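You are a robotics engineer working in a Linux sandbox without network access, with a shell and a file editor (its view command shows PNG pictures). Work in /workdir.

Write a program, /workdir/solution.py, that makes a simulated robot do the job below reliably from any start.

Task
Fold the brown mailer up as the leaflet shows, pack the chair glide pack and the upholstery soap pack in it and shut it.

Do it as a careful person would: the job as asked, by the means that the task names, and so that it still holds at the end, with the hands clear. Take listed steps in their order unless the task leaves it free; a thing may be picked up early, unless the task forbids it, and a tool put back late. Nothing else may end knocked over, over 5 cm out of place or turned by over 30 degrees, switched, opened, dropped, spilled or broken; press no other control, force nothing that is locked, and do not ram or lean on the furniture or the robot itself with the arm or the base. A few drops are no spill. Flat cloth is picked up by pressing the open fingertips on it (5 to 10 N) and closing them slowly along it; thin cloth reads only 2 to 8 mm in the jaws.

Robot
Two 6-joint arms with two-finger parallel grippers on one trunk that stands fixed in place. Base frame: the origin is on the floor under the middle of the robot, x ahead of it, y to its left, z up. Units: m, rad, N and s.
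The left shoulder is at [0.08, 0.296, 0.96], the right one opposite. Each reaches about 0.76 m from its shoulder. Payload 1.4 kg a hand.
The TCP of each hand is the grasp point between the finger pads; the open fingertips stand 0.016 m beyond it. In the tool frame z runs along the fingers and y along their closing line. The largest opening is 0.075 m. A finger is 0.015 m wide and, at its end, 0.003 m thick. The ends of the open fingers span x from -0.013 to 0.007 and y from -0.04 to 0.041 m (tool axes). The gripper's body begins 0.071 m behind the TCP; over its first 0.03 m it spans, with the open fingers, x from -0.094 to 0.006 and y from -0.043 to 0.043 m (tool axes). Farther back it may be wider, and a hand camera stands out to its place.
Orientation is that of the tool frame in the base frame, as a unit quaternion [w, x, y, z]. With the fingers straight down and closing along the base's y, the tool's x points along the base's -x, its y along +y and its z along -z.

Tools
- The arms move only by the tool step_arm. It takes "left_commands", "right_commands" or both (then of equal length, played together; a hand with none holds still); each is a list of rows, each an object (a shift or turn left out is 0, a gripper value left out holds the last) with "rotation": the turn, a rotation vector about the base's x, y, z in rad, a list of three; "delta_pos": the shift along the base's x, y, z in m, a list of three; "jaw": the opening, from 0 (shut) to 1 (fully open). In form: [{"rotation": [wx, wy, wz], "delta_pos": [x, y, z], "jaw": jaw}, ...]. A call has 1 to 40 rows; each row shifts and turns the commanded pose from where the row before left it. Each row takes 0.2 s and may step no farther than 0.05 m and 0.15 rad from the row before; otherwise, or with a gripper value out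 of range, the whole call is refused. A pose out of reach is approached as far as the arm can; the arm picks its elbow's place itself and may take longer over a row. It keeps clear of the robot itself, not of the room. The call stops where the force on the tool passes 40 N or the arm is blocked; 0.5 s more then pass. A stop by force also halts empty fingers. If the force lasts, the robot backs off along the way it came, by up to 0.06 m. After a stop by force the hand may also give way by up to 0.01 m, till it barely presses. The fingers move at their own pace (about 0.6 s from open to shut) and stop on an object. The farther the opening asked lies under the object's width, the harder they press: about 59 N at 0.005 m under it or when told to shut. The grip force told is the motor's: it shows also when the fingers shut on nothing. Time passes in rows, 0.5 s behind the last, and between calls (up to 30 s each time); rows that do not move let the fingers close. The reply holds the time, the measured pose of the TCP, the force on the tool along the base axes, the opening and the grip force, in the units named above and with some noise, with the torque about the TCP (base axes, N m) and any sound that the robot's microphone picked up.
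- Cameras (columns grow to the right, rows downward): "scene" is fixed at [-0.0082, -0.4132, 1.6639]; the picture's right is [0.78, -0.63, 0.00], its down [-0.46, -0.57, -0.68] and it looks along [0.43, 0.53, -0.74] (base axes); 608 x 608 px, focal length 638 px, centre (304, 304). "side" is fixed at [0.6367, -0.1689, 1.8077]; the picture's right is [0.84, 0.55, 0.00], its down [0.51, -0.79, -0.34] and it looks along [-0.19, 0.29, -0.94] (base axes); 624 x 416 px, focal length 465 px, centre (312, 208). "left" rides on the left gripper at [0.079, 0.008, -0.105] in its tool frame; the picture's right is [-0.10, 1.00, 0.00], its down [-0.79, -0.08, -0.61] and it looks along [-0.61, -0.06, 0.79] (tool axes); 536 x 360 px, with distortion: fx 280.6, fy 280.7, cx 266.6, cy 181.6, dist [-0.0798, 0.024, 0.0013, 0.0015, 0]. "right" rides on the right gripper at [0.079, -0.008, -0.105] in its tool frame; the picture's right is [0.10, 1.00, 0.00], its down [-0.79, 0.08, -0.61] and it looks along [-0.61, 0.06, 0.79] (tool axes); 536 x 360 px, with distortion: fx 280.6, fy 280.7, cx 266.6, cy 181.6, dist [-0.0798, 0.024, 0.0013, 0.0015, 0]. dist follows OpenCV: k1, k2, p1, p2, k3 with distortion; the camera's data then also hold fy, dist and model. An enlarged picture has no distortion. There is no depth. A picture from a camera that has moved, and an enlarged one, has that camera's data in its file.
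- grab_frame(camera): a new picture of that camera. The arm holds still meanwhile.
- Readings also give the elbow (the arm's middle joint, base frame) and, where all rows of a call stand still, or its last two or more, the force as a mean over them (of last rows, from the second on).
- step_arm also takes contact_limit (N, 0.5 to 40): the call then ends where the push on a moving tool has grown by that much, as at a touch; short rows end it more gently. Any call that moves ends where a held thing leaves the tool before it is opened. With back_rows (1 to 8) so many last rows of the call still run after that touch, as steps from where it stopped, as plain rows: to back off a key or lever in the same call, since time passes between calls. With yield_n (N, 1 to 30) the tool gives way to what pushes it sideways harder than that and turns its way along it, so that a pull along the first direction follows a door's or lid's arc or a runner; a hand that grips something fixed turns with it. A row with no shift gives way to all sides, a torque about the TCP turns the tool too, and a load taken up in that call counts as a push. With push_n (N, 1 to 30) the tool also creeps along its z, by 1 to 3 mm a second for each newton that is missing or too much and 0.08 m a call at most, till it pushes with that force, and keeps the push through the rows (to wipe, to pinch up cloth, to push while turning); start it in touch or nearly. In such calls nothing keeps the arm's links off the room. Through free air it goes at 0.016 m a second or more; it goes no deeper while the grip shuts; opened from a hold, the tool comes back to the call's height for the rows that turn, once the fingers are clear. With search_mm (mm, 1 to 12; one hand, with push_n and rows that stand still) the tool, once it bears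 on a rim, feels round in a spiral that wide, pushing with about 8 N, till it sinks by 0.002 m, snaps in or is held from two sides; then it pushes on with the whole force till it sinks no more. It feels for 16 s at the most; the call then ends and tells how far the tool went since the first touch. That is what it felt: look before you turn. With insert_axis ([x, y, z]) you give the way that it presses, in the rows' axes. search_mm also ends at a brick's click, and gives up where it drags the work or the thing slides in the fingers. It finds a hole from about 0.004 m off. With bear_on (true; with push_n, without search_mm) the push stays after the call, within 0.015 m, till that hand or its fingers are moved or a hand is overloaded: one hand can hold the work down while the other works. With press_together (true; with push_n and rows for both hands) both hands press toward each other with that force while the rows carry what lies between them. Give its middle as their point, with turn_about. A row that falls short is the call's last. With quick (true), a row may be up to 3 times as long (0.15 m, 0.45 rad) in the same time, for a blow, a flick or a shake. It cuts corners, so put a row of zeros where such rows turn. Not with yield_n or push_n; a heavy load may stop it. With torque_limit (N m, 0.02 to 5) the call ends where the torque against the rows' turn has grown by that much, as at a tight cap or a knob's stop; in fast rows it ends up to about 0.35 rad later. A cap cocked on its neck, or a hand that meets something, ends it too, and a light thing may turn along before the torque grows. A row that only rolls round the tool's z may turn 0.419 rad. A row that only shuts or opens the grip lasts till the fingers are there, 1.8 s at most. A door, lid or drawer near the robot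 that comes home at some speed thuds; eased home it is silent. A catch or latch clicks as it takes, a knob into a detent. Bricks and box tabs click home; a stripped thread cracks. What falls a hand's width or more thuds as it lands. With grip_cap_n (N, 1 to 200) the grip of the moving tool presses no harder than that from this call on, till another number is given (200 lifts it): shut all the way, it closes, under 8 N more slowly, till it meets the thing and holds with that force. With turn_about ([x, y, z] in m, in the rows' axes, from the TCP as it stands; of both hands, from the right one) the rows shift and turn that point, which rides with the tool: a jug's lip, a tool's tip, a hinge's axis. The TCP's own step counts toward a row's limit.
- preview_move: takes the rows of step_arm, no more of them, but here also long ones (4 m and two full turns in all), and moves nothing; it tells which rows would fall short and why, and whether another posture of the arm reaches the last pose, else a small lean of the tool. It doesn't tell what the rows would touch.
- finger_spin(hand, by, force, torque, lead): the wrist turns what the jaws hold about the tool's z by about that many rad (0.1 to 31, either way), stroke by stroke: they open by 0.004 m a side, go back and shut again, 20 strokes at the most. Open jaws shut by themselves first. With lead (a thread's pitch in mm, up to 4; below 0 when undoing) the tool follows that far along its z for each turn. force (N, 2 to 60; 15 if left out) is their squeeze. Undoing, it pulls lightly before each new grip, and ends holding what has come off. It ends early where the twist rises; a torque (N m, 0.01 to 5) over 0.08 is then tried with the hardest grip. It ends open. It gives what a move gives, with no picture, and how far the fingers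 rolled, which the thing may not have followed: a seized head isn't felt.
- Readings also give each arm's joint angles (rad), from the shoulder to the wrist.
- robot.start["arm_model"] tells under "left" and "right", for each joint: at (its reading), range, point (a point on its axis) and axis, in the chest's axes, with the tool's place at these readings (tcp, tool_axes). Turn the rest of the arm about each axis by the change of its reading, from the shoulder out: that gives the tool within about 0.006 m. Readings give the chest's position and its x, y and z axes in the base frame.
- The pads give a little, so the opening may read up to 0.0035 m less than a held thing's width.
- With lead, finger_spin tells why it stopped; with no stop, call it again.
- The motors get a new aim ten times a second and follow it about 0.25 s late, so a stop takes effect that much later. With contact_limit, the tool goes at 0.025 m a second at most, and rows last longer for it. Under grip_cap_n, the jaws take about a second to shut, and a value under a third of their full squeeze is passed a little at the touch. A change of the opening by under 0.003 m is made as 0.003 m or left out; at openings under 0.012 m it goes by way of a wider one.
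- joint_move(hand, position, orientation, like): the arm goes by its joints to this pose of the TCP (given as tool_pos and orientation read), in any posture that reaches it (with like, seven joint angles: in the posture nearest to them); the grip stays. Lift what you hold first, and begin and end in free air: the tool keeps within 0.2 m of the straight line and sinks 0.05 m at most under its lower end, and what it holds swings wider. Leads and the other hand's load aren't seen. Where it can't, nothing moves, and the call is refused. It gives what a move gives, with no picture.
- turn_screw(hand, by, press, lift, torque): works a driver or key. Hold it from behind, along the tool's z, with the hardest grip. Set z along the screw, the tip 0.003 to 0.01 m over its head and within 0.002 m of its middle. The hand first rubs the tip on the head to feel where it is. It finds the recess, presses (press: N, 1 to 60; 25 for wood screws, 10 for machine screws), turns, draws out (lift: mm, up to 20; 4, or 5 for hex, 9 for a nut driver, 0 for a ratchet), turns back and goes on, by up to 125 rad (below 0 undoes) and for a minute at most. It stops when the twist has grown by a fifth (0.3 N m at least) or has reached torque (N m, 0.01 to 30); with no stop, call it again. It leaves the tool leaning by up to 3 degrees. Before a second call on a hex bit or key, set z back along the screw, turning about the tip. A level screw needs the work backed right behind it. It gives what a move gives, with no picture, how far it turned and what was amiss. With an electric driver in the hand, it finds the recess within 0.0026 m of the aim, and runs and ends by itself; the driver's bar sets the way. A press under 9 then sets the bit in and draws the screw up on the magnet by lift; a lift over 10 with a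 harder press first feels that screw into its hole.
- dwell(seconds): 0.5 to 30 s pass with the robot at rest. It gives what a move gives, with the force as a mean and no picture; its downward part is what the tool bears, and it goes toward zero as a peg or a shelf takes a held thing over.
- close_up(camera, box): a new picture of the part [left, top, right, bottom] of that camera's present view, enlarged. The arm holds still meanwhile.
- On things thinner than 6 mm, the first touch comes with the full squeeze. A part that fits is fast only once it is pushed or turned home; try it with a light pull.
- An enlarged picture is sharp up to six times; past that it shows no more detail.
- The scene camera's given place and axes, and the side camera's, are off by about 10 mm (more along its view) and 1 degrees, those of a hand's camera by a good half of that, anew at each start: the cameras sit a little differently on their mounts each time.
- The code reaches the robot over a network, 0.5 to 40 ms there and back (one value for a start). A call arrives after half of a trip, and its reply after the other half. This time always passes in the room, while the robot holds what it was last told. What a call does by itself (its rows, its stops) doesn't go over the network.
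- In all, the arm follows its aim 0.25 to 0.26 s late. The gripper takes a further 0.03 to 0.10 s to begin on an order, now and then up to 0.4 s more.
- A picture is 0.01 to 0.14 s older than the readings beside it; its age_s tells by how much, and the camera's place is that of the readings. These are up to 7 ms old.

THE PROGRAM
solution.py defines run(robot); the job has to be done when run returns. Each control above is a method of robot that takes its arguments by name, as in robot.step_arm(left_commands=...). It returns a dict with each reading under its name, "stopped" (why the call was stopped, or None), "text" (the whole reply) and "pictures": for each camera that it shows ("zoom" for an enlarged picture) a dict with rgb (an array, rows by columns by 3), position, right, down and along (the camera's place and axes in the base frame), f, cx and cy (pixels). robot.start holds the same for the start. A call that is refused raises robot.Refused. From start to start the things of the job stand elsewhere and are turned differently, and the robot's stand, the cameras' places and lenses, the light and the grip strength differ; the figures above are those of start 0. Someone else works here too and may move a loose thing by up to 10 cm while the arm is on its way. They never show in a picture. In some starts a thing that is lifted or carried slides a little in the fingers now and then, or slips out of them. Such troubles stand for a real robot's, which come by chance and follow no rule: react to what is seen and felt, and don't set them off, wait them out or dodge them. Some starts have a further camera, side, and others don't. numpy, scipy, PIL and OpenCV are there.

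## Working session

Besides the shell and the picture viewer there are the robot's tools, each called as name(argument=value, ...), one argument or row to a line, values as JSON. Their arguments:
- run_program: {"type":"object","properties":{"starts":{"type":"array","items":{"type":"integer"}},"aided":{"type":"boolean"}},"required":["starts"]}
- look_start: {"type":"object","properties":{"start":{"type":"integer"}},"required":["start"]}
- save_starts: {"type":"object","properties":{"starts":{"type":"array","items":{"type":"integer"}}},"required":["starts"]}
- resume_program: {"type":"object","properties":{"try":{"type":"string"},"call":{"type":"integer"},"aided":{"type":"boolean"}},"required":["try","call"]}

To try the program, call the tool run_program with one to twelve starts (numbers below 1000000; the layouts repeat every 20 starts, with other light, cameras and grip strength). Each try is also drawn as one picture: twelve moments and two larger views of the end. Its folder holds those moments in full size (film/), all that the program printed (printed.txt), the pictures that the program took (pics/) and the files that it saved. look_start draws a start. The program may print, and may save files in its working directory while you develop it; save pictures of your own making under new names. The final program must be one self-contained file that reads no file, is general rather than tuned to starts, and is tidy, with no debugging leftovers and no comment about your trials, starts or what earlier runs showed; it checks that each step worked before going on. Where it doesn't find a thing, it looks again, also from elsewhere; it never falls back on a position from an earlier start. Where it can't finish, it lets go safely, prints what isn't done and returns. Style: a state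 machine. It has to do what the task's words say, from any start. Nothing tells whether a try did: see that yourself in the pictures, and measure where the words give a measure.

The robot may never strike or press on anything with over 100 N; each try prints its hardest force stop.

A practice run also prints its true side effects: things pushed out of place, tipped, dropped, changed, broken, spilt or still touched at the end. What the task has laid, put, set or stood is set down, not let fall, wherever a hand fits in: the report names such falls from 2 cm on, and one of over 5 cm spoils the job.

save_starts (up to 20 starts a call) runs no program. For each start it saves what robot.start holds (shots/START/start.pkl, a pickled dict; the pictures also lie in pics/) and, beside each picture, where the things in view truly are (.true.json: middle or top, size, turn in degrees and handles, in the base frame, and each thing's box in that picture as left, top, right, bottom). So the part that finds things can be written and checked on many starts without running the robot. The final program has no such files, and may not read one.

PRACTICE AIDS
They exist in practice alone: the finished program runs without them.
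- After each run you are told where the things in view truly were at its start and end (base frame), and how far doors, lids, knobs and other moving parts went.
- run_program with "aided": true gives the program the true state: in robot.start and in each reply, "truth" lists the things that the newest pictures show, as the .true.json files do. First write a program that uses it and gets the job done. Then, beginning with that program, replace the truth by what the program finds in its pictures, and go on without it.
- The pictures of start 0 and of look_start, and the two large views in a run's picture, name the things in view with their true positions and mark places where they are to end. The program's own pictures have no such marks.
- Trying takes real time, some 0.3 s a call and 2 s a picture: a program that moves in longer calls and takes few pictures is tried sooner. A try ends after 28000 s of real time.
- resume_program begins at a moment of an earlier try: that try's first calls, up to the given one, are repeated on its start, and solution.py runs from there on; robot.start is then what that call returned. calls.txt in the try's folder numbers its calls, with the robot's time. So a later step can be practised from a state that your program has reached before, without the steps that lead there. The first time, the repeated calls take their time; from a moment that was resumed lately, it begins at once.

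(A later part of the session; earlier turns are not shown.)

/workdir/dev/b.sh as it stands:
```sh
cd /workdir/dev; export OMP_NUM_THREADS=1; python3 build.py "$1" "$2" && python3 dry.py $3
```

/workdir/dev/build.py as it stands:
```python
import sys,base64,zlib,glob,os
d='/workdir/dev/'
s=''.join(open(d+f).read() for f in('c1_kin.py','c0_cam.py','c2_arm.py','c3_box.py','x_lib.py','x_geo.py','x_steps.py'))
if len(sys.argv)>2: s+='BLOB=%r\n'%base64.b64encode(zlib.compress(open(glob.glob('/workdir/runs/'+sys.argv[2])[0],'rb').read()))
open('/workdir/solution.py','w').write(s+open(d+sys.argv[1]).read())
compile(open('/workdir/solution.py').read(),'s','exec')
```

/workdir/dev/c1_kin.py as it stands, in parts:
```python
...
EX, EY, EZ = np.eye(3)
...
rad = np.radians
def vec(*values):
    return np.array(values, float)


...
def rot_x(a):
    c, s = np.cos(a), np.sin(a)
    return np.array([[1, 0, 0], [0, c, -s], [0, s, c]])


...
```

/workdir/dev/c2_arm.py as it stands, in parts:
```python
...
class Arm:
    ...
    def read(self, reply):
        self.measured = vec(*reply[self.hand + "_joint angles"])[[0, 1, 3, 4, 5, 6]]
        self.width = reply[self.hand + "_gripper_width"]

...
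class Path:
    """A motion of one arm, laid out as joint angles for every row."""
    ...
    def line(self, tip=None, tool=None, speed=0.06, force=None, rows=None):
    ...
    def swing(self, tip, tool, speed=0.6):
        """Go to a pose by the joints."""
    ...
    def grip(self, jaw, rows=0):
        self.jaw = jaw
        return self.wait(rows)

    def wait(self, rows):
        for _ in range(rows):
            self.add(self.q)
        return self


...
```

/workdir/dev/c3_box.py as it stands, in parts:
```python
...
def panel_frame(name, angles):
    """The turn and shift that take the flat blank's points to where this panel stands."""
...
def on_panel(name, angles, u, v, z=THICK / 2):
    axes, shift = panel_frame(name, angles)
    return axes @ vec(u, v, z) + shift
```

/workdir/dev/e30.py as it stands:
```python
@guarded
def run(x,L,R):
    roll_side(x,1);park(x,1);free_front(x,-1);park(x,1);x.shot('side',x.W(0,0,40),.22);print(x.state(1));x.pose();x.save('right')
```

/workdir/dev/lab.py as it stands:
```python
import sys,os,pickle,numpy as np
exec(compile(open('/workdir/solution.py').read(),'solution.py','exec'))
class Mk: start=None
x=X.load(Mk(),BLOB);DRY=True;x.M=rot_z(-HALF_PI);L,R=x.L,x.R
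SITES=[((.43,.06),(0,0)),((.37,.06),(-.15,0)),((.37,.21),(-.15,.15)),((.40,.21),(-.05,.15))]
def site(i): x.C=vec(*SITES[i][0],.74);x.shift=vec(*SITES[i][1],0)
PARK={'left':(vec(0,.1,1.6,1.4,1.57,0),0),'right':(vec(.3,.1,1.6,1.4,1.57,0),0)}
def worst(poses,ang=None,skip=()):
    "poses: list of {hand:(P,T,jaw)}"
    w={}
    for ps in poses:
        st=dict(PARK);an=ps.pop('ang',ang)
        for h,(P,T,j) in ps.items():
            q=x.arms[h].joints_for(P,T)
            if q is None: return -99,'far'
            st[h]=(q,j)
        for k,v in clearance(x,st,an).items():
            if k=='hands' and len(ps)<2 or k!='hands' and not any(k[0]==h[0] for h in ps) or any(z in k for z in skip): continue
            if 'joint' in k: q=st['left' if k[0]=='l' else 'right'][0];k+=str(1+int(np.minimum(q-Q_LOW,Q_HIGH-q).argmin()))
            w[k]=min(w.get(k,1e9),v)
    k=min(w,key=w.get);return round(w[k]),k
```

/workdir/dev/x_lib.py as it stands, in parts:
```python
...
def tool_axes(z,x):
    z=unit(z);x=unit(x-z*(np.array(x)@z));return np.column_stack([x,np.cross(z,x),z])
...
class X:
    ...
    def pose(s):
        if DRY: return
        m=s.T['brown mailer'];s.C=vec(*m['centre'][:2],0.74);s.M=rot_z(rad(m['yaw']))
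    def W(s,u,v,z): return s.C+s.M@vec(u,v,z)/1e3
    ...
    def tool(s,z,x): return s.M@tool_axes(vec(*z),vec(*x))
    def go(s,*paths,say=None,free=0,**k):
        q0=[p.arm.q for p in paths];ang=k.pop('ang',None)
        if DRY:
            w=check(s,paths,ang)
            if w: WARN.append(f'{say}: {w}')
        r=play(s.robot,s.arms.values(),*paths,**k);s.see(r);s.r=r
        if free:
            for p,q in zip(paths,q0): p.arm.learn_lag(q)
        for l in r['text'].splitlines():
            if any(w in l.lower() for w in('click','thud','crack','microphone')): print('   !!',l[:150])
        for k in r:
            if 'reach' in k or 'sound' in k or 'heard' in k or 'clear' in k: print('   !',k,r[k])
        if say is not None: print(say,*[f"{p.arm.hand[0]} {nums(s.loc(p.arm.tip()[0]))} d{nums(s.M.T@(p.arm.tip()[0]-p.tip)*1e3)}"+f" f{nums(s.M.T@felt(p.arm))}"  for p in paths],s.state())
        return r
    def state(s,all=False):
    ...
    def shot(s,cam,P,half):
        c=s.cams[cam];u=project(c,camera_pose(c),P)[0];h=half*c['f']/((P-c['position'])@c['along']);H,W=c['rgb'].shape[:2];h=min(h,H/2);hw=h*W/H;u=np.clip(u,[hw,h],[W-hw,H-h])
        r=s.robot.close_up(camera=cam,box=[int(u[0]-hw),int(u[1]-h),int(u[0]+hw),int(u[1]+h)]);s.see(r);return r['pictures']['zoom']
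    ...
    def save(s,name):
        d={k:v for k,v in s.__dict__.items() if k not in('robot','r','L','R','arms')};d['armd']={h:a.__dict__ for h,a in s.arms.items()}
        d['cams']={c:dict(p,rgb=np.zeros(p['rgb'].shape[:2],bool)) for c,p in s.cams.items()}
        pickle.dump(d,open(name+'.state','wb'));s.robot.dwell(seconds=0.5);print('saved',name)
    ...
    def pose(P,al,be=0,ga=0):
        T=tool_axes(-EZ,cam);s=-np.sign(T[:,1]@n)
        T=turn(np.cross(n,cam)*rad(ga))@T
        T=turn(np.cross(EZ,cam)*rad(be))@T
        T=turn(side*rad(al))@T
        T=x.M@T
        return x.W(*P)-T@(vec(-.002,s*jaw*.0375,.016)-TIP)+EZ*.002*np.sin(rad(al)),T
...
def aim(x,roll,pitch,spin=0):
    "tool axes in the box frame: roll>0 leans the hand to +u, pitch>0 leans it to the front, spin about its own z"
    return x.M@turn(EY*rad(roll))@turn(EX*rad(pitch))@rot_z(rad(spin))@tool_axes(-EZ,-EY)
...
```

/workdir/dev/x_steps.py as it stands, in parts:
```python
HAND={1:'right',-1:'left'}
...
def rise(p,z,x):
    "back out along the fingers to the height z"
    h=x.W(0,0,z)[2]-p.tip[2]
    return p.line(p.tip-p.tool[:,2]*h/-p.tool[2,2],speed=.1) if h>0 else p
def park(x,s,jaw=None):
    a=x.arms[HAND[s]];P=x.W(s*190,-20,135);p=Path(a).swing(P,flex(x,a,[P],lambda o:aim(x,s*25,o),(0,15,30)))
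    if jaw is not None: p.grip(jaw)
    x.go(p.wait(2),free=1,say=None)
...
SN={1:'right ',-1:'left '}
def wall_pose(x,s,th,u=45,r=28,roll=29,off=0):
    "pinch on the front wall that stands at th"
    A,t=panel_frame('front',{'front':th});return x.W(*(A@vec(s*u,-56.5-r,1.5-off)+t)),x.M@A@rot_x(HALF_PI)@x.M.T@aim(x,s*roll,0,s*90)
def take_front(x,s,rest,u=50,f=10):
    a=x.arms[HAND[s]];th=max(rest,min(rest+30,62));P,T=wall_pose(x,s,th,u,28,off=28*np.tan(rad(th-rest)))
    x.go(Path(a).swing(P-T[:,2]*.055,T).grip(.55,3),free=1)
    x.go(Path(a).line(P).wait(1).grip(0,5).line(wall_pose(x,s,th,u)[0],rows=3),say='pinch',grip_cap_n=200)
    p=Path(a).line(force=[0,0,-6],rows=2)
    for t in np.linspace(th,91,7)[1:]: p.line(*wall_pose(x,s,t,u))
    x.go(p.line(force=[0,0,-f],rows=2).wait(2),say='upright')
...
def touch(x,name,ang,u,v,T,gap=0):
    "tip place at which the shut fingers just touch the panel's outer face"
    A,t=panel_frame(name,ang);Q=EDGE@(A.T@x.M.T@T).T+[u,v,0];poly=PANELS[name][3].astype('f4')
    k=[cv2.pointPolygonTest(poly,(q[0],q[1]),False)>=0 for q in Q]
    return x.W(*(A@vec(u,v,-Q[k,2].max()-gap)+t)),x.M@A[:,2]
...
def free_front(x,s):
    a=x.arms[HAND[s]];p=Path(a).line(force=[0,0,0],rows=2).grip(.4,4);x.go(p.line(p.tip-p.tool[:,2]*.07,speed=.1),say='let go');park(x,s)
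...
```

```bash
cd /workdir; cat dev/rect.py dev/c0_cam.py; cat dev/c1_kin.py | head -120
```

```text
import pickle,cv2,numpy as np,sys
g={};exec(open('/workdir/dev/c1_kin.py').read()+open('/workdir/dev/c0_cam.py').read(),g);globals().update(g)
ims=[]
xs=np.arange(.85,.1,-.003);ys=np.arange(.68,-.38,-.003);Xg,Yg=np.meshgrid(xs,ys,indexing='ij')
for n in range(20):
    s=pickle.load(open(f'/workdir/shots/{n}/start.pkl','rb'));c=s['pictures'].get('side',s['pictures']['scene'])
    u=project(c,camera_pose(c),np.c_[Xg.ravel(),Yg.ravel(),np.full(Xg.size,.74)]).reshape(*Xg.shape,2).astype('f4')
    im=cv2.remap(c['rgb'][...,::-1].copy(),u[...,0],u[...,1],1);im=np.clip(im*(120/np.median(im[im>0])),0,255).astype('u1')
    for x in(.2,.4,.6):
        for y in(-.2,0,.2,.4): cv2.circle(im,(int((.68-y)/.003),int((.85-x)/.003)),2,(0,0,255),-1)
    cv2.putText(im,str(n),(3,18),0,.6,(0,255,255),2);ims.append(im)
cv2.imwrite('/workdir/v/a.png',np.vstack([np.hstack(ims[i:i+4]) for i in range(0,20,4)]))
# ---------------------------------------------------------------- cameras


def camera_pose(picture):
    u, _, v = np.linalg.svd(np.column_stack([picture["right"], picture["down"], picture["along"]]))
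    return u @ v, np.array(picture["position"], float)


def project(picture, pose, points):
    d = (np.atleast_2d(points) - pose[1]) @ pose[0]
    depth = np.maximum(d[:, 2], 1e-3)
    x, y = d[:, 0] / depth, d[:, 1] / depth
    if "dist" in picture:
        k1, k2, p1, p2 = picture["dist"][:4]
        r2 = np.minimum(x * x + y * y, 2.5)
        g = 1 + k1 * r2 + k2 * r2 * r2
        x, y = x * g + 2 * p1 * x * y + p2 * (r2 + 2 * x * x), y * g + p1 * (r2 + 2 * y * y) + 2 * p2 * x * y
    return np.column_stack([x * picture["f"] + picture["cx"], y * picture.get("fy", picture["f"]) + picture["cy"]])


import cv2
import numpy as np
from scipy.ndimage import map_coordinates
from scipy.spatial.transform import Rotation

# ---------------------------------------------------------------- geometry

HALF_PI = np.pi / 2
EX, EY, EZ = np.eye(3)
DOWN = np.diag([-1.0, 1.0, -1.0])
rad = np.radians


def vec(*values):
    return np.array(values, float)


def unit(v):
    return np.asarray(v, float) / np.linalg.norm(v)


def turn(rotvec):
    return cv2.Rodrigues(np.asarray(rotvec, float))[0]


def turn_of(matrix):
    return Rotation.from_matrix(matrix).as_rotvec()


def rot_x(a):
    c, s = np.cos(a), np.sin(a)
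    return np.array([[1, 0, 0], [0, c, -s], [0, s, c]])


def rot_y(a):
    c, s = np.cos(a), np.sin(a)
    return np.array([[c, 0, s], [0, 1, 0], [-s, 0, c]])


def rot_z(a):
    c, s = np.cos(a), np.sin(a)
    return np.array([[c, -s, 0], [s, c, 0], [0, 0, 1]])


def from_quaternion(q):
    return Rotation.from_quat([q[1], q[2], q[3], q[0]]).as_matrix()


def wrap(angle):
    return (angle + np.pi) % (2 * np.pi) - np.pi


# -------------------------------------------------------------- kinematics

SIDE = {"left": 1, "right": -1}
Q_LOW = vec(-2.583, -1.536, 0.035, -1.536, 0.035, -2.059)
Q_HIGH = vec(3.019, 2.059, 3.054, 1.536, 3.107, 2.059)
Q_MIDDLE = vec(0, 0.8, HALF_PI, 0.6, HALF_PI, 0)
WRIST_TO_TCP = vec(0.044, 0, 0.1663)
UPPER_ARM, FOREARM, WRIST_DROP = 0.264, vec(0.245, 0, 0.06), 0.074


def arm_root(hand):
    return vec(0.06, 0.3 * SIDE[hand], 0.96)


def chain(hand, q):
    """A point on each joint's axis, the axes, and the pose of the tool."""
    s = SIDE[hand]
    r1 = rot_z(-s * q[0])
    p1 = arm_root(hand)
    p2 = p1 + 0.02 * r1[:, 0]
    p3 = p2 + UPPER_ARM * (r1 @ rot_y(q[1]))[:, 2]
    p4 = p3 + r1 @ rot_y(q[1] + q[2] - HALF_PI) @ FOREARM
    r4 = r1 @ rot_y(q[1] + q[2] + q[3] - np.pi)
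    wrist = p4 - WRIST_DROP * r4[:, 2]
    r5 = r4 @ rot_x(s * (q[4] - HALF_PI))
    tool = r5 @ rot_z(s * q[5]) @ DOWN
    points = np.array([p1, p2, p3, p4, wrist, wrist])
    axes = np.array([-s * EZ, r1[:, 1], r1[:, 1], r1[:, 1], s * r4[:, 0], s * r5[:, 2]])
    return points, axes, wrist + tool @ WRIST_TO_TCP, tool


def inverse(hand, p, tool):
    """The joint angles for a pose of the tool, or None if it is too far."""
    s = SIDE[hand]
    w = p - tool @ WRIST_TO_TCP - arm_root(hand)
    azimuth = np.arctan2(w[1], w[0])
    m = rot_z(-azimuth) @ tool @ DOWN
    pitch = np.arctan2(m[0, 2], m[2, 2])
    r = np.hypot(w[0], w[1]) - 0.02 + WRIST_DROP * np.sin(pitch)
    z = w[2] + WRIST_DROP * np.cos(pitch)
    lower = np.linalg.norm(FOREARM)
    bend = (r * r + z * z - UPPER_ARM ** 2 - lower ** 2) / (2 * UPPER_ARM * lower)
    if abs(bend) > 1:
        return None
    bend = np.arccos(bend)
    q2 = np.arctan2(r, z) - np.arctan2(lower * np.sin(bend), UPPER_ARM + lower * np.cos(bend))
    q3 = bend + np.arctan2(FOREARM[2], FOREARM[0])
    q5 = HALF_PI + s * np.arcsin(np.clip(-m[1, 2], -1, 1))
    return vec(-s * azimuth, q2, q3, pitch - q2 - q3 + np.pi, q5, s * np.arctan2(m[1, 0], m[1, 1]))


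def joint_margin(q):
    """How far the joints are from their ends and from a stretched elbow."""
    if q is None:
        return -1.0
    return min((q - Q_LOW).min(), (Q_HIGH - q).min(), (q[2] - 0.4) / 2)


def gravity_torques(hand, q):
    points, axes, _, tool = chain(hand, q)
    centres = np.vstack([(points[1:4] + points[2:5]) / 2, points[4], points[4] + 0.07 * tool[:, 2]])
    weights = 9.81 * vec(1.47, 0.98, 0.47, 0.4, 0.7)
    torques = np.zeros(6)
    for j in range(1, 6):
        lever = weights[j - 1:] @ (centres[j - 1:] - points[j])
        torques[j] = lever[0] * axes[j, 1] - lever[1] * axes[j, 0]
    return torques
```

```bash
cd /workdir; sed -i "s/c=s\['pictures'\].get('side',s\['pictures'\]\['scene'\])/c=s['pictures'].get('side',s['pictures']['scene']) if len(sys.argv)<2 else s['pictures'][sys.argv[1]]/" dev/rect.py; python3 dev/rect.py scene
```

```text
(no output)
```

View /workdir/v/a.png

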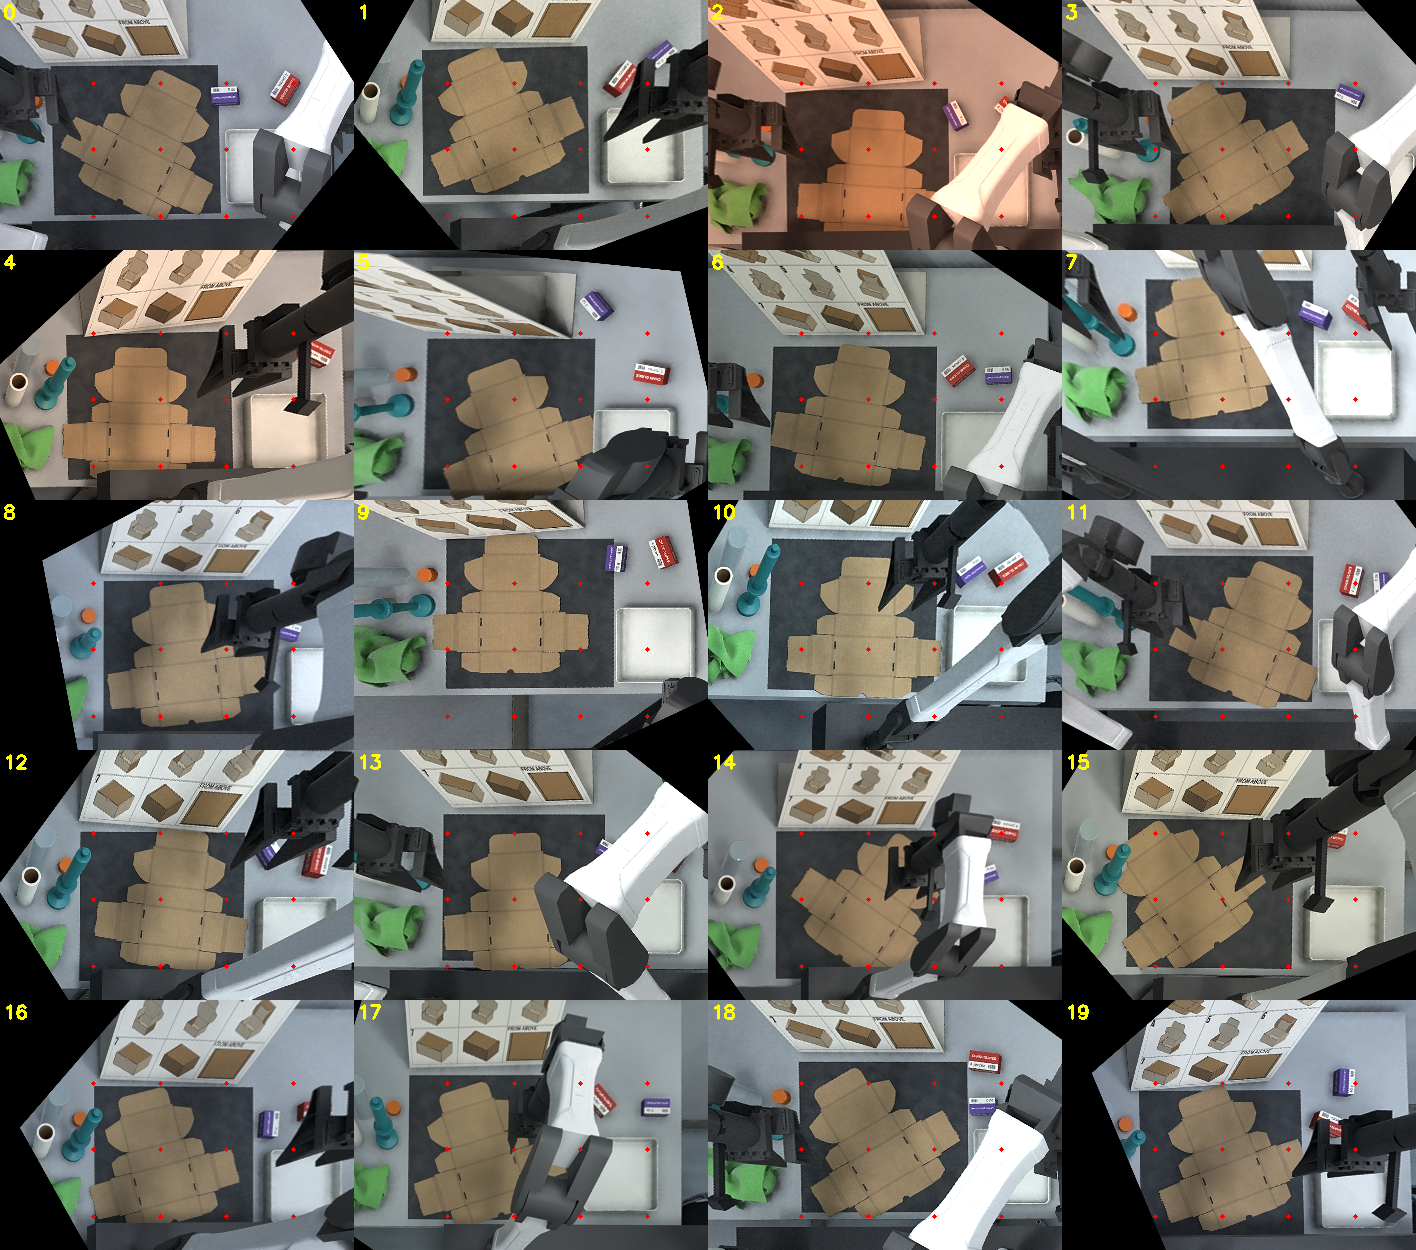

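```bash
cd /workdir/dev; python3 - <<'E'
s=open('lab.py').read()
s=s.replace("SITES=[((.43,.06),(0,0)),((.37,.06),(-.15,0)),((.37,.21),(-.15,.15)),((.40,.21),(-.05,.15))]","SITES=[((.43,.075),(0,0)),((.42,.075),(-.15,0)),((.42,.175),(-.15,.1)),((.43,.175),(0,.1)),((.42,.215),(-.1,.15))]")
open('lab.py','w').write(s)
E
cat >> x_steps.py <<'E'
BOX={'front':90,'back':90,**{SN[s]+n:a for s in(1,-1) for n,a in(('front ear',90),('back ear',90),('outer',90),('top',83),('inner',97))}}
def pinch_pose(x,name,ang,u,v,back,cam):
    "pinch on a panel at (u,v) of the flat blank; back: way from tip to hand, cam: side of the camera, both in the flat blank's plane"
    A,t=panel_frame(name,ang);return x.W(*(A@vec(u,v,1.5)+t)),x.M@A@tool_axes(-vec(*back,0),vec(*cam,0))
E
./b.sh e30.py '056*/right.state' >/dev/null; cat > t.py <<'E'
exec(open('lab.py').read())
for s in(1,-1):
  for g in(30,45,60,75):
    for c in(1,-1):
      o=[]
      for i in range(5):
        site(i);ps=[]
        for T in(0,30,60,90,115):
            an=dict(BOX,tuck=T,lid=0);P,R=pinch_pose(x,'tuck',an,s*48,229.5+30,(s*np.sin(rad(g)),np.cos(rad(g))),(c*s*np.cos(rad(g)),-c*np.sin(rad(g))))
            ps.append({HAND[s]:(P,R,.1),'ang':an})
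        o.append(worst(ps,skip=('f:tuck',)))
      print(s,g,c,o)
E
OMP_NUM_THREADS=1 python3 t.py
```

```text
1 30 1 [(-190, 'r:joint4'), (-198, 'r:joint4'), (-99, 'far'), (-99, 'far'), (-99, 'far')]
1 30 -1 [(-205, 'r:joint4'), (-215, 'r:joint4'), (-137, 'r:joint4'), (-130, 'r:joint4'), (-99, 'far')]
1 45 1 [(-184, 'r:joint4'), (-192, 'r:joint4'), (-104, 'r:joint4'), (-98, 'r:joint4'), (-99, 'far')]
1 45 -1 [(-166, 'r:joint4'), (-176, 'r:joint4'), (-103, 'r:joint4'), (-96, 'r:joint4'), (-102, 'r:joint6')]
1 60 1 [(-160, 'r:joint4'), (-169, 'r:joint4'), (-86, 'r:joint4'), (-79, 'r:joint4'), (-51, 'r:joint4')]
1 60 -1 [(-110, 'r:joint4'), (-119, 'r:joint4'), (-124, 'r:joint6'), (-120, 'r:joint6'), (-145, 'r:joint6')]
1 75 1 [(-108, 'r:joint4'), (-117, 'r:joint4'), (-44, 'r:joint4'), (-37, 'r:joint4'), (-13, 'r:joint4')]
1 75 -1 [(-137, 'r:joint6'), (-140, 'r:joint6'), (-207, 'r:joint6'), (-204, 'r:joint6'), (-223, 'r:joint6')]
-1 30 1 [(-320, 'l:joint4'), (-333, 'l:joint4'), (-391, 'l:joint4'), (-375, 'l:joint4'), (-403, 'l:joint4')]
-1 30 -1 [(-301, 'l:joint4'), (-315, 'l:joint4'), (-342, 'l:joint4'), (-327, 'l:joint4'), (-346, 'l:joint4')]
-1 45 1 [(-309, 'l:joint4'), (-322, 'l:joint4'), (-377, 'l:joint4'), (-362, 'l:joint4'), (-398, 'l:joint4')]
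-1 45 -1 [(-255, 'l:joint4'), (-267, 'l:joint4'), (-312, 'l:joint4'), (-298, 'l:joint4'), (-335, 'l:joint4')]
-1 60 1 [(-276, 'l:joint4'), (-289, 'l:joint4'), (-384, 'l:joint4'), (-367, 'l:joint4'), (-465, 'l:joint4')]
-1 60 -1 [(-203, 'l:joint4'), (-215, 'l:joint4'), (-322, 'l:joint4'), (-306, 'l:joint4'), (-401, 'l:joint4')]
-1 75 1 [(-232, 'l:joint4'), (-244, 'l:joint4'), (-330, 'l:joint4'), (-356, 'l:joint4'), (-249, 'l:joint6')]
-1 75 -1 [(-157, 'l:joint4'), (-167, 'l:joint4'), (-436, 'l:joint4'), (-460, 'l:joint4'), (-354, 'l:joint4')]
```

```bash
cd /workdir/dev; cat > t.py <<'E'
exec(open('lab.py').read())
for s in(1,-1):
  for g in(20,40,55,70):
    for c in(1,-1):
      o=[]
      for T in(0,15,30,45,60,80,100,115):
        w=[]
        for i in(0,3):
            site(i);an=dict(BOX,tuck=T,lid=0);P,R=pinch_pose(x,'tuck',an,s*48,229.5+30,(s*np.sin(rad(g)),np.cos(rad(g))),(c*s*np.cos(rad(g)),-c*np.sin(rad(g))))
            w.append(worst([{HAND[s]:(P,R,.1),'ang':an}],skip=('f:tuck',)))
        m=min(w);o.append(f'{m[0]}{m[1][-4:]}')
      print(s,g,c,*o)
E
OMP_NUM_THREADS=1 python3 t.py
```

```text
1 20 1 -99far -99far 57:lid 56:lid 56:lid 56:lid -84int4 -189int4
1 20 -1 -99far -64int6 -55int6 -32int6 7int6 48:lid -122int4 -223int4
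1 40 1 -99far 51:lid 50:lid 50:lid 50:lid 50:lid -103int4 -188int4
1 40 -1 -71int6 -58int6 -35int6 -3int6 36:lid 36:lid -98int4 -181int4
1 55 1 45:lid 44:lid 44:lid 44:lid 44:lid 43:lid -99int4 -171int4
1 55 -1 -102int6 -74int6 -40int6 0int6 23wing 15wing -60int4 -130int4
1 70 1 38:lid 38:lid 37:lid 37:lid 37:lid 34int4 -73int4 -129int4
1 70 -1 -171int6 -120int6 -69int6 -17int6 8wing 8wing -10int4 -62int4
-1 20 1 57:lid 57:lid 57:lid 56:lid 56:lid 4int4 -291int4 -377int4
-1 20 -1 50:lid 49:lid 49:lid 49:lid 49:lid 17int4 -251int4 -351int4
-1 40 1 51:lid 51:lid 50:lid 50:lid 50:lid 5int4 -270int4 -367int4
-1 40 -1 38:lid 37:lid 37:lid 37:lid 36:lid 27int4 -184int4 -306int4
-1 55 1 39int4 44:lid 44:lid 44:lid 44:lid 6int4 -236int4 -358int4
-1 55 -1 28:lid 28:lid 27:lid 27:lid 23wing 15wing -151int4 -294int4
-1 70 1 -32int4 -38int6 -68int6 -95int6 -112int6 -61int6 -350int4 -469int4
-1 70 -1 -6int4 9wing 8wing 8wing 8wing 1int5 -312int4 -400int4
```

```bash
cd /workdir/dev; cat > t.py <<'E'
exec(open('lab.py').read())
for s in(1,-1):
  for el in(0,15,30,45,60):
    for c in(1,-1):
      o=[]
      for W,Ld in((0,-5),(15,-5),(30,-5),(60,-5),(96,-5),(96,15),(96,35)):
        w=[]
        for i in(1,2,4):
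            site(i);an=dict(BOX,tuck=60,lid=Ld,**{SN[s]+'wing':W});P,R=pinch_pose(x,SN[s]+'wing',an,s*117,187,(s*np.cos(rad(el)),np.sin(rad(el))),(-c*s*np.sin(rad(el)),c*np.cos(rad(el))))
            w.append(worst([{HAND[s]:(P,R,.1),'ang':an}],skip=('f:'+SN[s]+'wing',)))
        m=min(w);o.append(f'{m[0]}{m[1][-5:]}')
      print(s,el,c,*o)
E
OMP_NUM_THREADS=1 python3 t.py
```

```text
1 0 1 -296oint6 -311oint6 -313oint6 -307oint6 -264oint6 -232oint4 -310oint4
1 0 -1 18:tray 16:tray 2oint4 -4oint4 28front -235oint4 -379oint4
1 15 1 -212oint6 -274oint6 -314oint6 -294oint6 -131oint6 -306oint6 -280oint4
1 15 -1 48:tray 48:tray 51:tray 40:tuck 21:tuck 15oint4 -312oint4
1 30 1 -114oint6 -212oint6 -285oint6 -285oint6 -68oint6 -139oint6 -289oint6
1 30 -1 48f:lid 48f:lid 44:tuck 25:tuck 8:tuck 8:tuck -113oint4
1 45 1 -67oint6 -170oint6 -261oint6 -283oint6 -47oint6 -60oint6 -168oint6
1 45 -1 39f:lid 37:tuck 30:tuck 14:tuck -1oint3 8:tuck 8:tuck
1 60 1 -50oint6 -149oint6 -245oint6 -286oint6 -48oint6 -34oint6 -64oint6
1 60 -1 -99far 13oint4 16:tuck 8:tuck -99far 8:tuck 8:tuck
-1 0 1 -279oint4 -234oint6 -313oint6 -318oint6 -319oint6 -396oint4 -437oint4
-1 0 -1 -303oint4 -260oint6 -194oint6 -69oint4 -94oint4 -424oint4 -519oint4
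-1 15 1 -183oint4 -13oller -133oint6 -300oint6 -301oint6 -344oint4 -424oint4
-1 15 -1 -200oint4 -40oint6 42oller 40:tuck 21:tuck -262oint4 -484oint4
-1 30 1 -66oint4 11oller -54oint6 -273oint6 -287oint6 -296oint6 -395oint4
-1 30 -1 -75oint4 48f:lid 44:tuck 25:tuck 8:tuck 8:tuck -399oint4
-1 45 1 2oint4 50oller -31oint6 -255oint6 -280oint6 -282oint6 -327oint4
-1 45 -1 2oint4 37:tuck 30:tuck 14:tuck 8:tuck 8:tuck -165oint4
-1 60 1 45oint4 47f:lid -32oint6 -247oint6 -278oint6 -277oint6 -281oint6
-1 60 -1 26:tuck 21:tuck 16:tuck 8:tuck 8:tuck 8:tuck 8:tuck
```

```bash
cd /workdir/dev; cat > t.py <<'E'
exec(open('lab.py').read())
import itertools
for s in(1,-1):
  for sp in(0,45,90):
    for W in(0,45,90,125,160):
      res=[]
      for ro,pi in itertools.product((35,45,55,65),(5,15,25,35,50)):
        w=[]
        for i in(1,2):
            site(i);n=SN[s]+'wing';an=dict(BOX,tuck=60,**{n:W});T=aim(x,s*ro,pi,s*sp);P,N=touch(x,n,an,s*122,181,T)
            w.append(worst([{HAND[s]:(P,T,0),'ang':an}],skip=('f:'+n,)))
        res.append((min(w),ro,pi))
      res.sort(reverse=True);print(s,sp,W,*[f'{r[1]},{r[2]}:{r[0][0]}{r[0][1][-4:]}' for r in res[:6]])
E
OMP_NUM_THREADS=1 python3 t.py
```

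```text
1 0 0 65,5:64wing 65,15:62wing 55,5:62wing 55,15:59wing 45,5:58:lid 65,25:58wing
1 0 45 65,50:66:lid 65,35:66:lid 65,25:65:lid 55,35:64:lid 55,50:64wing 65,15:63:lid
1 0 90 65,50:60:lid 55,50:58:lid 45,50:54:lid 65,35:52:lid 55,35:49:lid 65,25:47:lid
1 0 125 65,50:42:lid 55,50:41:lid 45,50:32tuck 65,35:32:lid 55,35:31:lid 45,35:27tuck
1 0 160 65,50:23:lid 55,50:23:lid 45,50:14tuck 65,35:14:lid 55,35:12:lid 45,35:10:lid
1 45 0 65,5:63:lid 65,15:61wing 55,5:59:lid 65,25:59wing 55,15:59wing 55,25:56wing
1 45 45 65,25:58:lid 65,15:55:lid 55,35:55:lid 55,50:54tray 65,35:53tray 65,5:52:lid
1 45 90 65,50:47tuck 65,35:43tuck 65,25:41tuck 65,15:38:lid 55,50:36tuck 55,35:33tuck
1 45 125 65,50:24tuck 65,35:21tuck 65,25:19tuck 65,15:17tuck 55,50:17tuck 65,5:14:lid
1 45 160 65,50:8tuck 65,35:8tuck 55,50:8tuck 55,35:8tuck 55,25:8tuck 45,50:8tuck
1 90 0 65,5:56:lid 65,15:54:lid 65,25:52:lid 65,35:49:lid 55,5:49:lid 55,15:48:lid
1 90 45 65,15:55:lid 65,25:55tray 65,5:52:lid 55,25:50tuck 55,15:50:lid 55,35:49tuck
1 90 90 65,50:43tuck 65,35:40tuck 65,25:38tuck 55,50:37tuck 65,15:36tuck 65,5:34tuck
1 90 125 65,50:25tuck 35,50:22tuck 55,50:21tuck 45,50:21tuck 65,35:18tuck 65,25:14tuck
1 90 160 65,50:8tuck 65,35:8tuck 65,25:8tuck 65,15:8tuck 65,5:8tuck 55,50:8tuck
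-1 0 0 45,5:58:lid 45,15:57:lid 55,15:57ller 35,5:55:lid 35,15:54:lid 45,25:54wing
-1 0 45 55,50:64wing 45,35:62:lid 45,50:61wing 45,25:59:lid 35,50:59wing 35,35:58:lid
-1 0 90 65,50:60:lid 55,50:58:lid 45,50:54:lid 55,35:49:lid 65,35:47ller 35,50:46tuck
-1 0 125 65,50:42:lid 55,50:41:lid 45,50:32tuck 65,35:32:lid 55,35:31:lid 45,35:27tuck
-1 0 160 65,50:23:lid 55,50:23:lid 45,50:14tuck 65,35:14:lid 55,35:12:lid 45,35:10:lid
-1 45 0 55,15:59wing 55,25:56wing 55,5:56ller 45,15:55:lid 45,5:54:lid 45,25:54wing
-1 45 45 55,50:58:lid 65,50:58able 65,35:57ller 55,35:55:lid 55,25:52:lid 45,50:51tuck
-1 45 90 65,50:47tuck 65,35:43tuck 65,25:41tuck 65,15:38:lid 55,50:36tuck 55,35:33tuck
-1 45 125 65,50:24tuck 65,35:21tuck 65,25:19tuck 65,15:17tuck 55,50:17tuck 65,5:14:lid
-1 45 160 65,50:8tuck 65,35:8tuck 55,50:8tuck 55,35:8tuck 55,25:8tuck 45,50:8tuck
-1 90 0 65,15:54:lid 65,25:52:lid 65,35:49:lid 55,15:48:lid 55,25:46:lid 65,50:44tuck
-1 90 45 65,35:57tuck 65,50:54tuck 65,25:54ller 55,25:50tuck 55,15:50:lid 55,35:49tuck
-1 90 90 65,50:43tuck 65,35:40tuck 65,25:38tuck 55,50:37tuck 65,15:36tuck 45,50:32tuck
-1 90 125 65,50:25tuck 35,50:22tuck 55,50:21tuck 45,50:21tuck 65,35:18tuck 65,25:14tuck
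-1 90 160 65,50:8tuck 65,35:8tuck 65,25:8tuck 65,15:8tuck 65,5:8tuck 55,50:8tuck
```

```bash
cd /workdir/dev; cat >> x_steps.py <<'E'
def fold_tuck(x,hold=15,back=25):
    a=x.R;g=rad(65);an=lambda t,l=0:dict(BOX,tuck=t,lid=l);at=lambda t,l:pinch_pose(x,'tuck',an(t,l),48,259.5,(np.sin(g),np.cos(g)),(np.cos(g),-np.sin(g)))
    P,T=at(0,0);x.go(Path(a).swing(P-T[:,2]*.07,T).grip(.7,3),free=1,ang=an(0));x.go(Path(a).line(P).wait(1).grip(0,6),say='pinch',grip_cap_n=200)
    p=Path(a)
    for f in np.linspace(0,1,13)[1:]: p.line(*at(f*(80+back),-back*f))
    x.go(p.wait(2),say='tuck',ang=an(105,-25));x.robot.dwell(seconds=hold);p=Path(a)
    for f in np.linspace(0,1,7)[1:]: p.line(*at(80+back-f*(20+back),-back*(1-f)))
    p.grip(.5,4);x.go(p.line(p.tip-p.tool[:,2]*.07).wait(1),say='off')
def fold_wing(x,s,top=160,hold=15,F=2.3):
    a=x.arms[HAND[s]];n=SN[s]+'wing';an=lambda t:dict(BOX,tuck=60,**{n:t})
    def at(t,gap=0):
        T=aim(x,s*np.interp(t,[0,160],[46,55]),np.interp(t,[0,90,160],[10,35,50]));P,N=touch(x,n,an(t),s*121,182,T,gap);return P,T,N
    P,T,N=at(-5,12);x.go(Path(a).swing(P-T[:,2]*.06,T).grip(0,3),free=1,ang=an(0));x.go(Path(a).line(P).wait(1),say='at',ang=an(0))
    for t0,t1 in((0,45),(45,100),(100,top)):
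        p=Path(a)
        for t in np.linspace(t0,t1,7)[1:]: P,T,N=at(t);p.line(P,T,force=N*F*min(1,t/20))
        x.go(p.wait(2),say=f'wing{t1}',ang=an(t1))
    x.robot.dwell(seconds=hold);p=Path(a)
    for t in np.linspace(top,90,6)[1:]: P,T,N=at(t);p.line(P,T,force=N*F*max(0,t-100)/60)
    p.line(at(85,6)[0]);x.go(p.line(p.tip-T[:,2]*.05).wait(1),say='off',ang=an(90))
def straddle(x,s,Ld,Td,d,pitch,w=None,lift=0):
    an=dict(BOX,lid=Ld,tuck=Td);F=on_panel('tuck',an,s*15,229.5+d,0)+EZ*lift;A,t=panel_frame('lid',an);c=vec(0,np.cos(rad(pitch)),np.sin(rad(pitch)))
    w=w or float(np.clip((t-F)@A[:,2]/(c@A[:,2]),10,72));return x.W(*(F+c*w/2)),x.M@rot_x(rad(pitch))@x.M.T@aim(x,s*20,0,s*90),w/75
def shut(x,s,L0=0,T0=60):
    a=x.arms[HAND[s]];an=lambda l,t:dict(BOX,lid=l,tuck=t,**{'left wing':92,'right wing':92})
    P,T,j=straddle(x,s,L0,T0,40,8,lift=8);x.go(Path(a).grip(j).swing(P+EZ*.03-x.M@EX*-s*.02,T).wait(2),free=1,ang=an(L0,T0));x.go(Path(a).line(P))
    keys=[(L0,T0,40,8,0,0),(15,80,38,8,0,2),(30,95,37,8,1,3.5),(42,112,36,8,2,4),(52,120,35,10,2,4),(60,120,34,14,2,3.5),(68,114,33,19,2,3)]
    for k0,k1 in zip(keys,keys[1:]):
        p=Path(a)
        for f in(.25,.5,.75,1):
            l,t,d,pi,fh,fd=np.array(k0)*(1-f)+np.array(k1)*f;P,T,j=straddle(x,s,l,t,d,pi);p.grip(j).line(P,T,force=x.M@vec(0,fh,-fd),rows=2)
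        x.go(p.wait(2),say=f'{k1[:2]} w{j*75:.0f}',ang=an(*k1[:2]))
        if k1[0] in(30,60): x.shot('side',x.W(0,0,60),.16)
    def rear(l,w,pi): Q=on_panel('lid',dict(BOX,lid=l),s*15,119.4+64,0);return x.W(*(Q-vec(0,np.cos(rad(pi)),np.sin(rad(pi)))*w/2)),straddle(x,s,0,0,0,pi)[1]
    p=Path(a)
    for l,w,pi in((70,52,12),(72,62,7),(75,70,5),(82,70,5),(90,70,5)): p.grip(w/75).line(*rear(l,w,pi),force=[0,0,-4],rows=3)
    x.go(p.wait(3),say='down');x.go(Path(a).line(force=[0,0,-7],rows=2).wait(5),say='pressed');x.robot.dwell(seconds=20)
    x.go(rise(Path(a).line(force=[0,0,0],rows=2),150,x).wait(3),say='up')
E
cat > e31.py <<'E'
@guarded
def run(x,L,R):
    sh=lambda:(x.shot('side',x.W(0,20,80),.2),print(x.state(1)))
    take_front(x,-1,90);fold_tuck(x);sh();x.pose();x.save('tuck')
    fold_wing(x,1);park(x,1);free_front(x,-1);sh();x.pose()
    take_front(x,1,90);fold_wing(x,-1);park(x,-1);free_front(x,1);sh();x.pose();x.save('wings')
    shut(x,-1);park(x,-1);sh();x.save('shut')
E
./b.sh e31.py '056*/right.state'; grep dwell ../runs/056*/calls.txt | tail -1
```

```text
dry ok 194 s
tuck: rf:tuck=8
None: lb:tuck=8
at: lb:tuck=8
wing45: lb:tuck=8 rf:right wing=12
wing100: lb:tuck=8
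wing160: lb:tuck=8
off: lb:tuck=8 rf:right wing=8
None: rb:tuck=8
at: rb:tuck=8
wing45: lf:left wing=12 rb:tuck=8
wing100: rb:tuck=8
wing160: rb:tuck=8
off: lf:left wing=8 rb:tuck=8
(52, 120) w44: lf:tuck=14
(60, 120) w46: lf:lid=10 lf:tuck=8
(68, 114) w49: lf:lid=9 lf:tuck=8
291 802.9 s dwell
```

```bash
cd /workdir/dev; python3 - <<'E'
s=open('x_steps.py').read()
s=s.replace("def take_front(x,s,rest,u=50,f=10):","def take_front(x,s,rest,u=50,f=10,ro=29):").replace("P,T=wall_pose(x,s,th,u,28,off=","P,T=wall_pose(x,s,th,u,28,ro,off=").replace("wall_pose(x,s,th,u)[0]","wall_pose(x,s,th,u,28,ro)[0]").replace("p.line(*wall_pose(x,s,t,u))","p.line(*wall_pose(x,s,t,u,28,ro))")
open('x_steps.py','w').write(s)
E
sed -i 's/take_front(x,\(-\?1\),90)/take_front(x,\1,90,52,ro=42)/' e31.py; ./b.sh e31.py '056*/right.state'
```

```text
dry ok 194 s
tuck: rf:tuck=8
wing45: rf:right wing=12
off: rf:right wing=8
wing45: lf:left wing=12
off: lf:left wing=8
(52, 120) w44: lf:tuck=14
(60, 120) w46: lf:lid=10 lf:tuck=8
(68, 114) w49: lf:lid=9 lf:tuck=8
```

resume_program(
  try="056_start9",
  call=291,
  aided=true,
)

```text
start 9: the program ran to its end; ended at 947 s after 37 calls; force stops 0; side effects: none; picture: runs/057_start9/film.png
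truly, at the start (base frame, m): brown mailer middle [0.471, 0.198, 0.742], turned -90.0 degrees; chair glide pack middle [0.703, -0.254, 0.749], turned -159.0 degrees; brown mailer inside top [0.475, 0.198, 0.743], turned -90.0 degrees; upholstery soap pack middle [0.686, -0.116, 0.749], turned -6.0 degrees; green cloth middle [0.403, 0.527, 0.763], its own corners [[0.314, 0.554, 0.742], [0.399, 0.488, 0.741], [0.333, 0.481, 0.747], [0.495, 0.652, 0.745]], 22% lying open; brown mailer left front ear middle [0.385, 0.313, 0.742], turned to -0.0 degrees (shut 90.0, open 0.0); brown mailer left inner wall middle [0.472, 0.392, 0.741], turned to 0.0 degrees (shut 90.0, open 0.0); white tray middle [0.435, -0.235, 0.752], turned -90.0 degrees; brown mailer left wall top middle [0.471, 0.357, 0.742], turned to 0.0 degrees (shut 90.0, open 0.0); teal lint roller middle [0.55, 0.455, 0.832], turned -90.0 degrees; brown mailer left outer wall middle [0.471, 0.323, 0.742], turned to -0.0 degrees (shut 90.0, open 0.0); sticky roll middle [0.55, 0.555, 0.79], turned -90.0 degrees; brown mailer front wall middle [0.383, 0.198, 0.742], turned to 0.0 degrees (shut 90.0, open 0.0); brown mailer left back ear middle [0.558, 0.312, 0.742], turned to 0.0 degrees (shut 90.0, open 0.0); clear cover middle [0.635, 0.525, 0.8], turned -90.0 degrees
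truly, at the end (base frame, m): brown mailer middle [0.491, -0.011, 0.741], turned -87.0 degrees; chair glide pack middle [0.703, -0.254, 0.749], turned -159.0 degrees; brown mailer inside top [0.495, -0.011, 0.743], turned -87.0 degrees; upholstery soap pack middle [0.686, -0.116, 0.749], turned -6.0 degrees; brown mailer left lid wing middle [0.531, 0.096, 0.859], turned to 10.7 degrees (shut 90.0, open 0.0); brown mailer left wall top middle [0.487, 0.079, 0.805], turned to 84.1 degrees (shut 90.0, open 0.0); brown mailer right lid wing middle [0.547, -0.113, 0.86], turned to -1.3 degrees (shut 90.0, open 0.0); white tray middle [0.435, -0.235, 0.752], turned -90.0 degrees; brown mailer right wall top middle [0.496, -0.101, 0.805], turned to 84.0 degrees (shut 90.0, open 0.0); brown mailer left outer wall middle [0.486, 0.082, 0.773], turned to 89.6 degrees (shut 90.0, open 0.0); brown mailer left inner wall middle [0.487, 0.075, 0.774], turned to 95.3 degrees (shut 90.0, open 0.0); brown mailer right front ear middle [0.465, -0.102, 0.771], turned to 90.0 degrees (shut 90.0, open 0.0); brown mailer right outer wall middle [0.496, -0.104, 0.773], turned to 89.6 degrees (shut 90.0, open 0.0); brown mailer right inner wall middle [0.496, -0.097, 0.774], turned to 95.3 degrees (shut 90.0, open 0.0); brown mailer right back ear middle [0.527, -0.099, 0.771], turned to 90.0 degrees (shut 90.0, open 0.0); brown mailer lid middle [0.541, -0.008, 0.859], turned to 5.6 degrees (shut 90.0, open 0.0)
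truly, parts that move: brown mailer left front ear turns from 90 (shut) to 0 (open) degrees: -0 at the start, -0 to -0 on the way, -0 at the end; brown mailer left inner wall turns from 90 (shut) to 0 (open) degrees: 0 at the start, 0 to 97.3 on the way, 95.3 at the end; brown mailer left wall top turns from 90 (shut) to 0 (open) degrees: 0 at the start, 0 to 84.1 on the way, 84.1 at the end; brown mailer left outer wall turns from 90 (shut) to 0 (open) degrees: -0 at the start, -0 to 89.6 on the way, 89.6 at the end; brown mailer front wall turns from 90 (shut) to 0 (open) degrees: 0 at the start, 0 to 91.2 on the way, 90.6 at the end; brown mailer left back ear turns from 90 (shut) to 0 (open) degrees: 0 at the start, 0 to 89.5 on the way, 89.5 at the end; brown mailer right inner wall turns from 90 (shut) to 0 (open) degrees: 7 at the start, 6.9 to 110.4 on the way, 95.3 at the end; brown mailer right lid wing turns from 90 (shut) to 0 (open) degrees: -0.6 at the start, -1.5 to -0.5 on the way, -1.3 at the end
pinch l (-52,-55,26) d(0,1,-3) f(-2,-1,3) box[82.9 31.9  1. ] y-8 t0
upright l (-68,-78,8) d(-15,-22,-22) f(-0,1,-1) box[82.9 31.9  1. ] y-8 t0
pinch r (46,59,209) d(-2,3,5) f(1,-0,0) box[83.9 31.9  1. ] y-8 t0
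tuck r (49,74,169) d(1,0,-0) f(1,-1,0) box[83.9 31.9  1. ] y-8 t0
off r (110,6,205) d(-2,1,1) f(2,-1,0) box[83.9 31.9  1. ] y-8 t0
box[83.9 31.9  1. ] y-8 t0 F=91 B=89 L=-1 rfe=90 lbe=90 lo=90 ro=90 lt=82 rt=84 li=97 ri=96
saved tuck
at r (118,88,129) d(0,0,2) f(0,0,-0) box[-3.6  3.4  1. ] y12 t0 rw=-2
wing45 r (108,24,125) d(-7,-12,-2) f(1,-1,1) box[-3.6  3.4  1. ] y12 t0
wing100 r (73,18,136) d(-8,0,9) f(0,-0,0) box[-3.6  3.4  1. ] y12 t0
wing160 r (49,49,137) d(1,9,10) f(2,-2,1) box[-3.6  3.4  1. ] y12 t0
off r (129,-8,154) d(-1,1,1) f(-0,0,-0) box[-3.6  3.4  1. ] y12 t0
let go l (-169,-111,80) d(-0,1,-1) f(-0,-0,0) box[-3.6  3.4  1. ] y12 t0
box[-3.6  3.4  1. ] y12 t0 F=91 B=89 rfe=90 lbe=90 rbe=90 lo=90 ro=90 lt=82 rt=84 li=97 ri=96 lw=8 rw=-2
pinch r (49,-52,29) d(-3,5,-1) f(2,-1,2) box[-55.1  25.9   1. ] y4 t0
upright r (68,-80,5) d(16,-24,-25) f(0,1,-2) box[-55.1  25.9   1. ] y4 t0
at l (-117,104,160) d(1,16,33) f(2,-0,-6) box[-19.   27.7   9. ] y0 t8 B=82 L=-0
wing45 l (-104,36,151) d(12,1,24) f(1,-0,-4) box[-6.1 26.2  1. ] y0 t0 B=91 L=21 lt=84 li=96 lw=20
wing100 l (-74,17,130) d(7,-1,3) f(-1,-1,1) box[-3.2 23.1  1. ] y0 t0 L=6 lw=11
wing160 l (-50,49,135) d(-3,9,8) f(-1,-1,0) box[-3.2 23.1  1. ] y0 t0
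off l (-128,-6,153) d(2,3,-0) f(-1,-1,1) box[-3.2 23.1  1. ] y0 t0
let go r (97,-51,82) d(-2,4,0) f(0,-0,0) box[-5.1 27.2  1. ] y1 t0
box[-5.1 27.2  1. ] y1 t0 F=91 B=91 rfe=90 lbe=90 rbe=90 lo=90 ro=90 lt=84 rt=84 li=95 ri=95 lw=11 rw=-1
saved wings
UNFINISHED a place is out of the left hand's reach: [0.5294 0.0261 0.9763] None F=91 B=91 rfe=90 lbe=90 rbe=90 lo=90 ro=90 lt=84 rt=84 li=95 ri=95 lw=11 rw=-1
```

```bash
cd /workdir/dev; python3 - <<'E'
s=open('x_lib.py').read()
s=s.replace("ang=k.pop('ang',None)","ang=k.pop('ang',getattr(s,'ang',None))")
open('x_lib.py','w').write(s)
s=open('x_steps.py').read()
s+='''def hold_side(x,s,f=10):
    a=x.arms[HAND[s]];T=aim(x,s*2,35);P=x.W(s*89.8,-15,32)
    x.go(Path(a).swing(P-T[:,2]*.08,T).grip(.5,3),free=1);x.go(Path(a).line(P).wait(1).grip(0,5).line(force=[0,0,-f],rows=3).wait(1),say='held',grip_cap_n=200)
'''
s=s.replace("x.go(Path(a).grip(j).swing(P+EZ*.03-x.M@EX*-s*.02,T).wait(2),free=1,ang=an(L0,T0));","x.go(Path(a).grip(j).swing(P+EZ*.015+x.M@EX*s*.1,T).line(P+EZ*.015).wait(2),free=1,ang=an(L0,T0));")
open('x_steps.py','w').write(s)
E
cat > e31.py <<'E'
@guarded
def run(x,L,R):
    sh=lambda:(x.shot('side',x.W(0,20,80),.2),print(x.state(1)));x.ang=dict(BOX)
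    hold_side(x,-1);fold_tuck(x);sh();x.pose();x.save('tuck');x.ang['tuck']=60
    fold_wing(x,1);x.ang['right wing']=95;park(x,1);free_front(x,-1);sh();x.pose()
    hold_side(x,1);fold_wing(x,-1);x.ang['left wing']=95;park(x,-1);free_front(x,1);sh();x.pose();x.save('wings')
    shut(x,-1);park(x,-1);sh();x.save('shut')
E
./b.sh e31.py '056*/right.state'
```

```text
dry ok 187 s
held: lf:front=13 lf:left front ear=8 lf:left outer=8 lf:left top=8 lf:left inner=8
pinch: rf:tuck=8
tuck: rf:tuck=8
off: rf:lid=8 rf:tuck=8 rf:right wing=8
wing45: rf:right wing=12
off: rf:right wing=8
let go: lf:front=13 lf:left front ear=8 lf:left outer=8 lf:left top=8 lf:left inner=8
None: lb:tuck=13
held: rf:front=13 rf:right front ear=8 rb:right wing=3 rf:right wing=8 rf:right outer=8 rf:right top=8 rf:right inner=8
wing45: lf:left wing=12
off: lf:left wing=8
None: rb:right wing=3
let go: rf:front=13 rf:right front ear=8 rb:right wing=3 rf:right wing=8 rf:right outer=8 rf:right top=8 rf:right inner=8
(52, 120) w44: lf:tuck=14
(60, 120) w46: lf:lid=10 lf:tuck=8
(68, 114) w49: lf:lid=9 lf:tuck=8
down: lb:tuck=0
pressed: lb:tuck=1
up: lb:tuck=1
None: lf:tuck=12
```

```bash
cd /workdir/dev; sed -i 's/T=aim(x,s\*2,35);P=x.W(s\*89.8,-15,32)/T=aim(x,s*2,40);P=x.W(s*89.8,-17,43)/' x_steps.py; ./b.sh e31.py '056*/right.state' | grep -E "held|dry"
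```

```text
dry ok 188 s
held: lf:left front ear=8 lf:left outer=8 lf:left top=8 lf:left inner=8
held: rf:right front ear=8 rf:right wing=8 rf:right outer=8 rf:right top=8 rf:right inner=8
```

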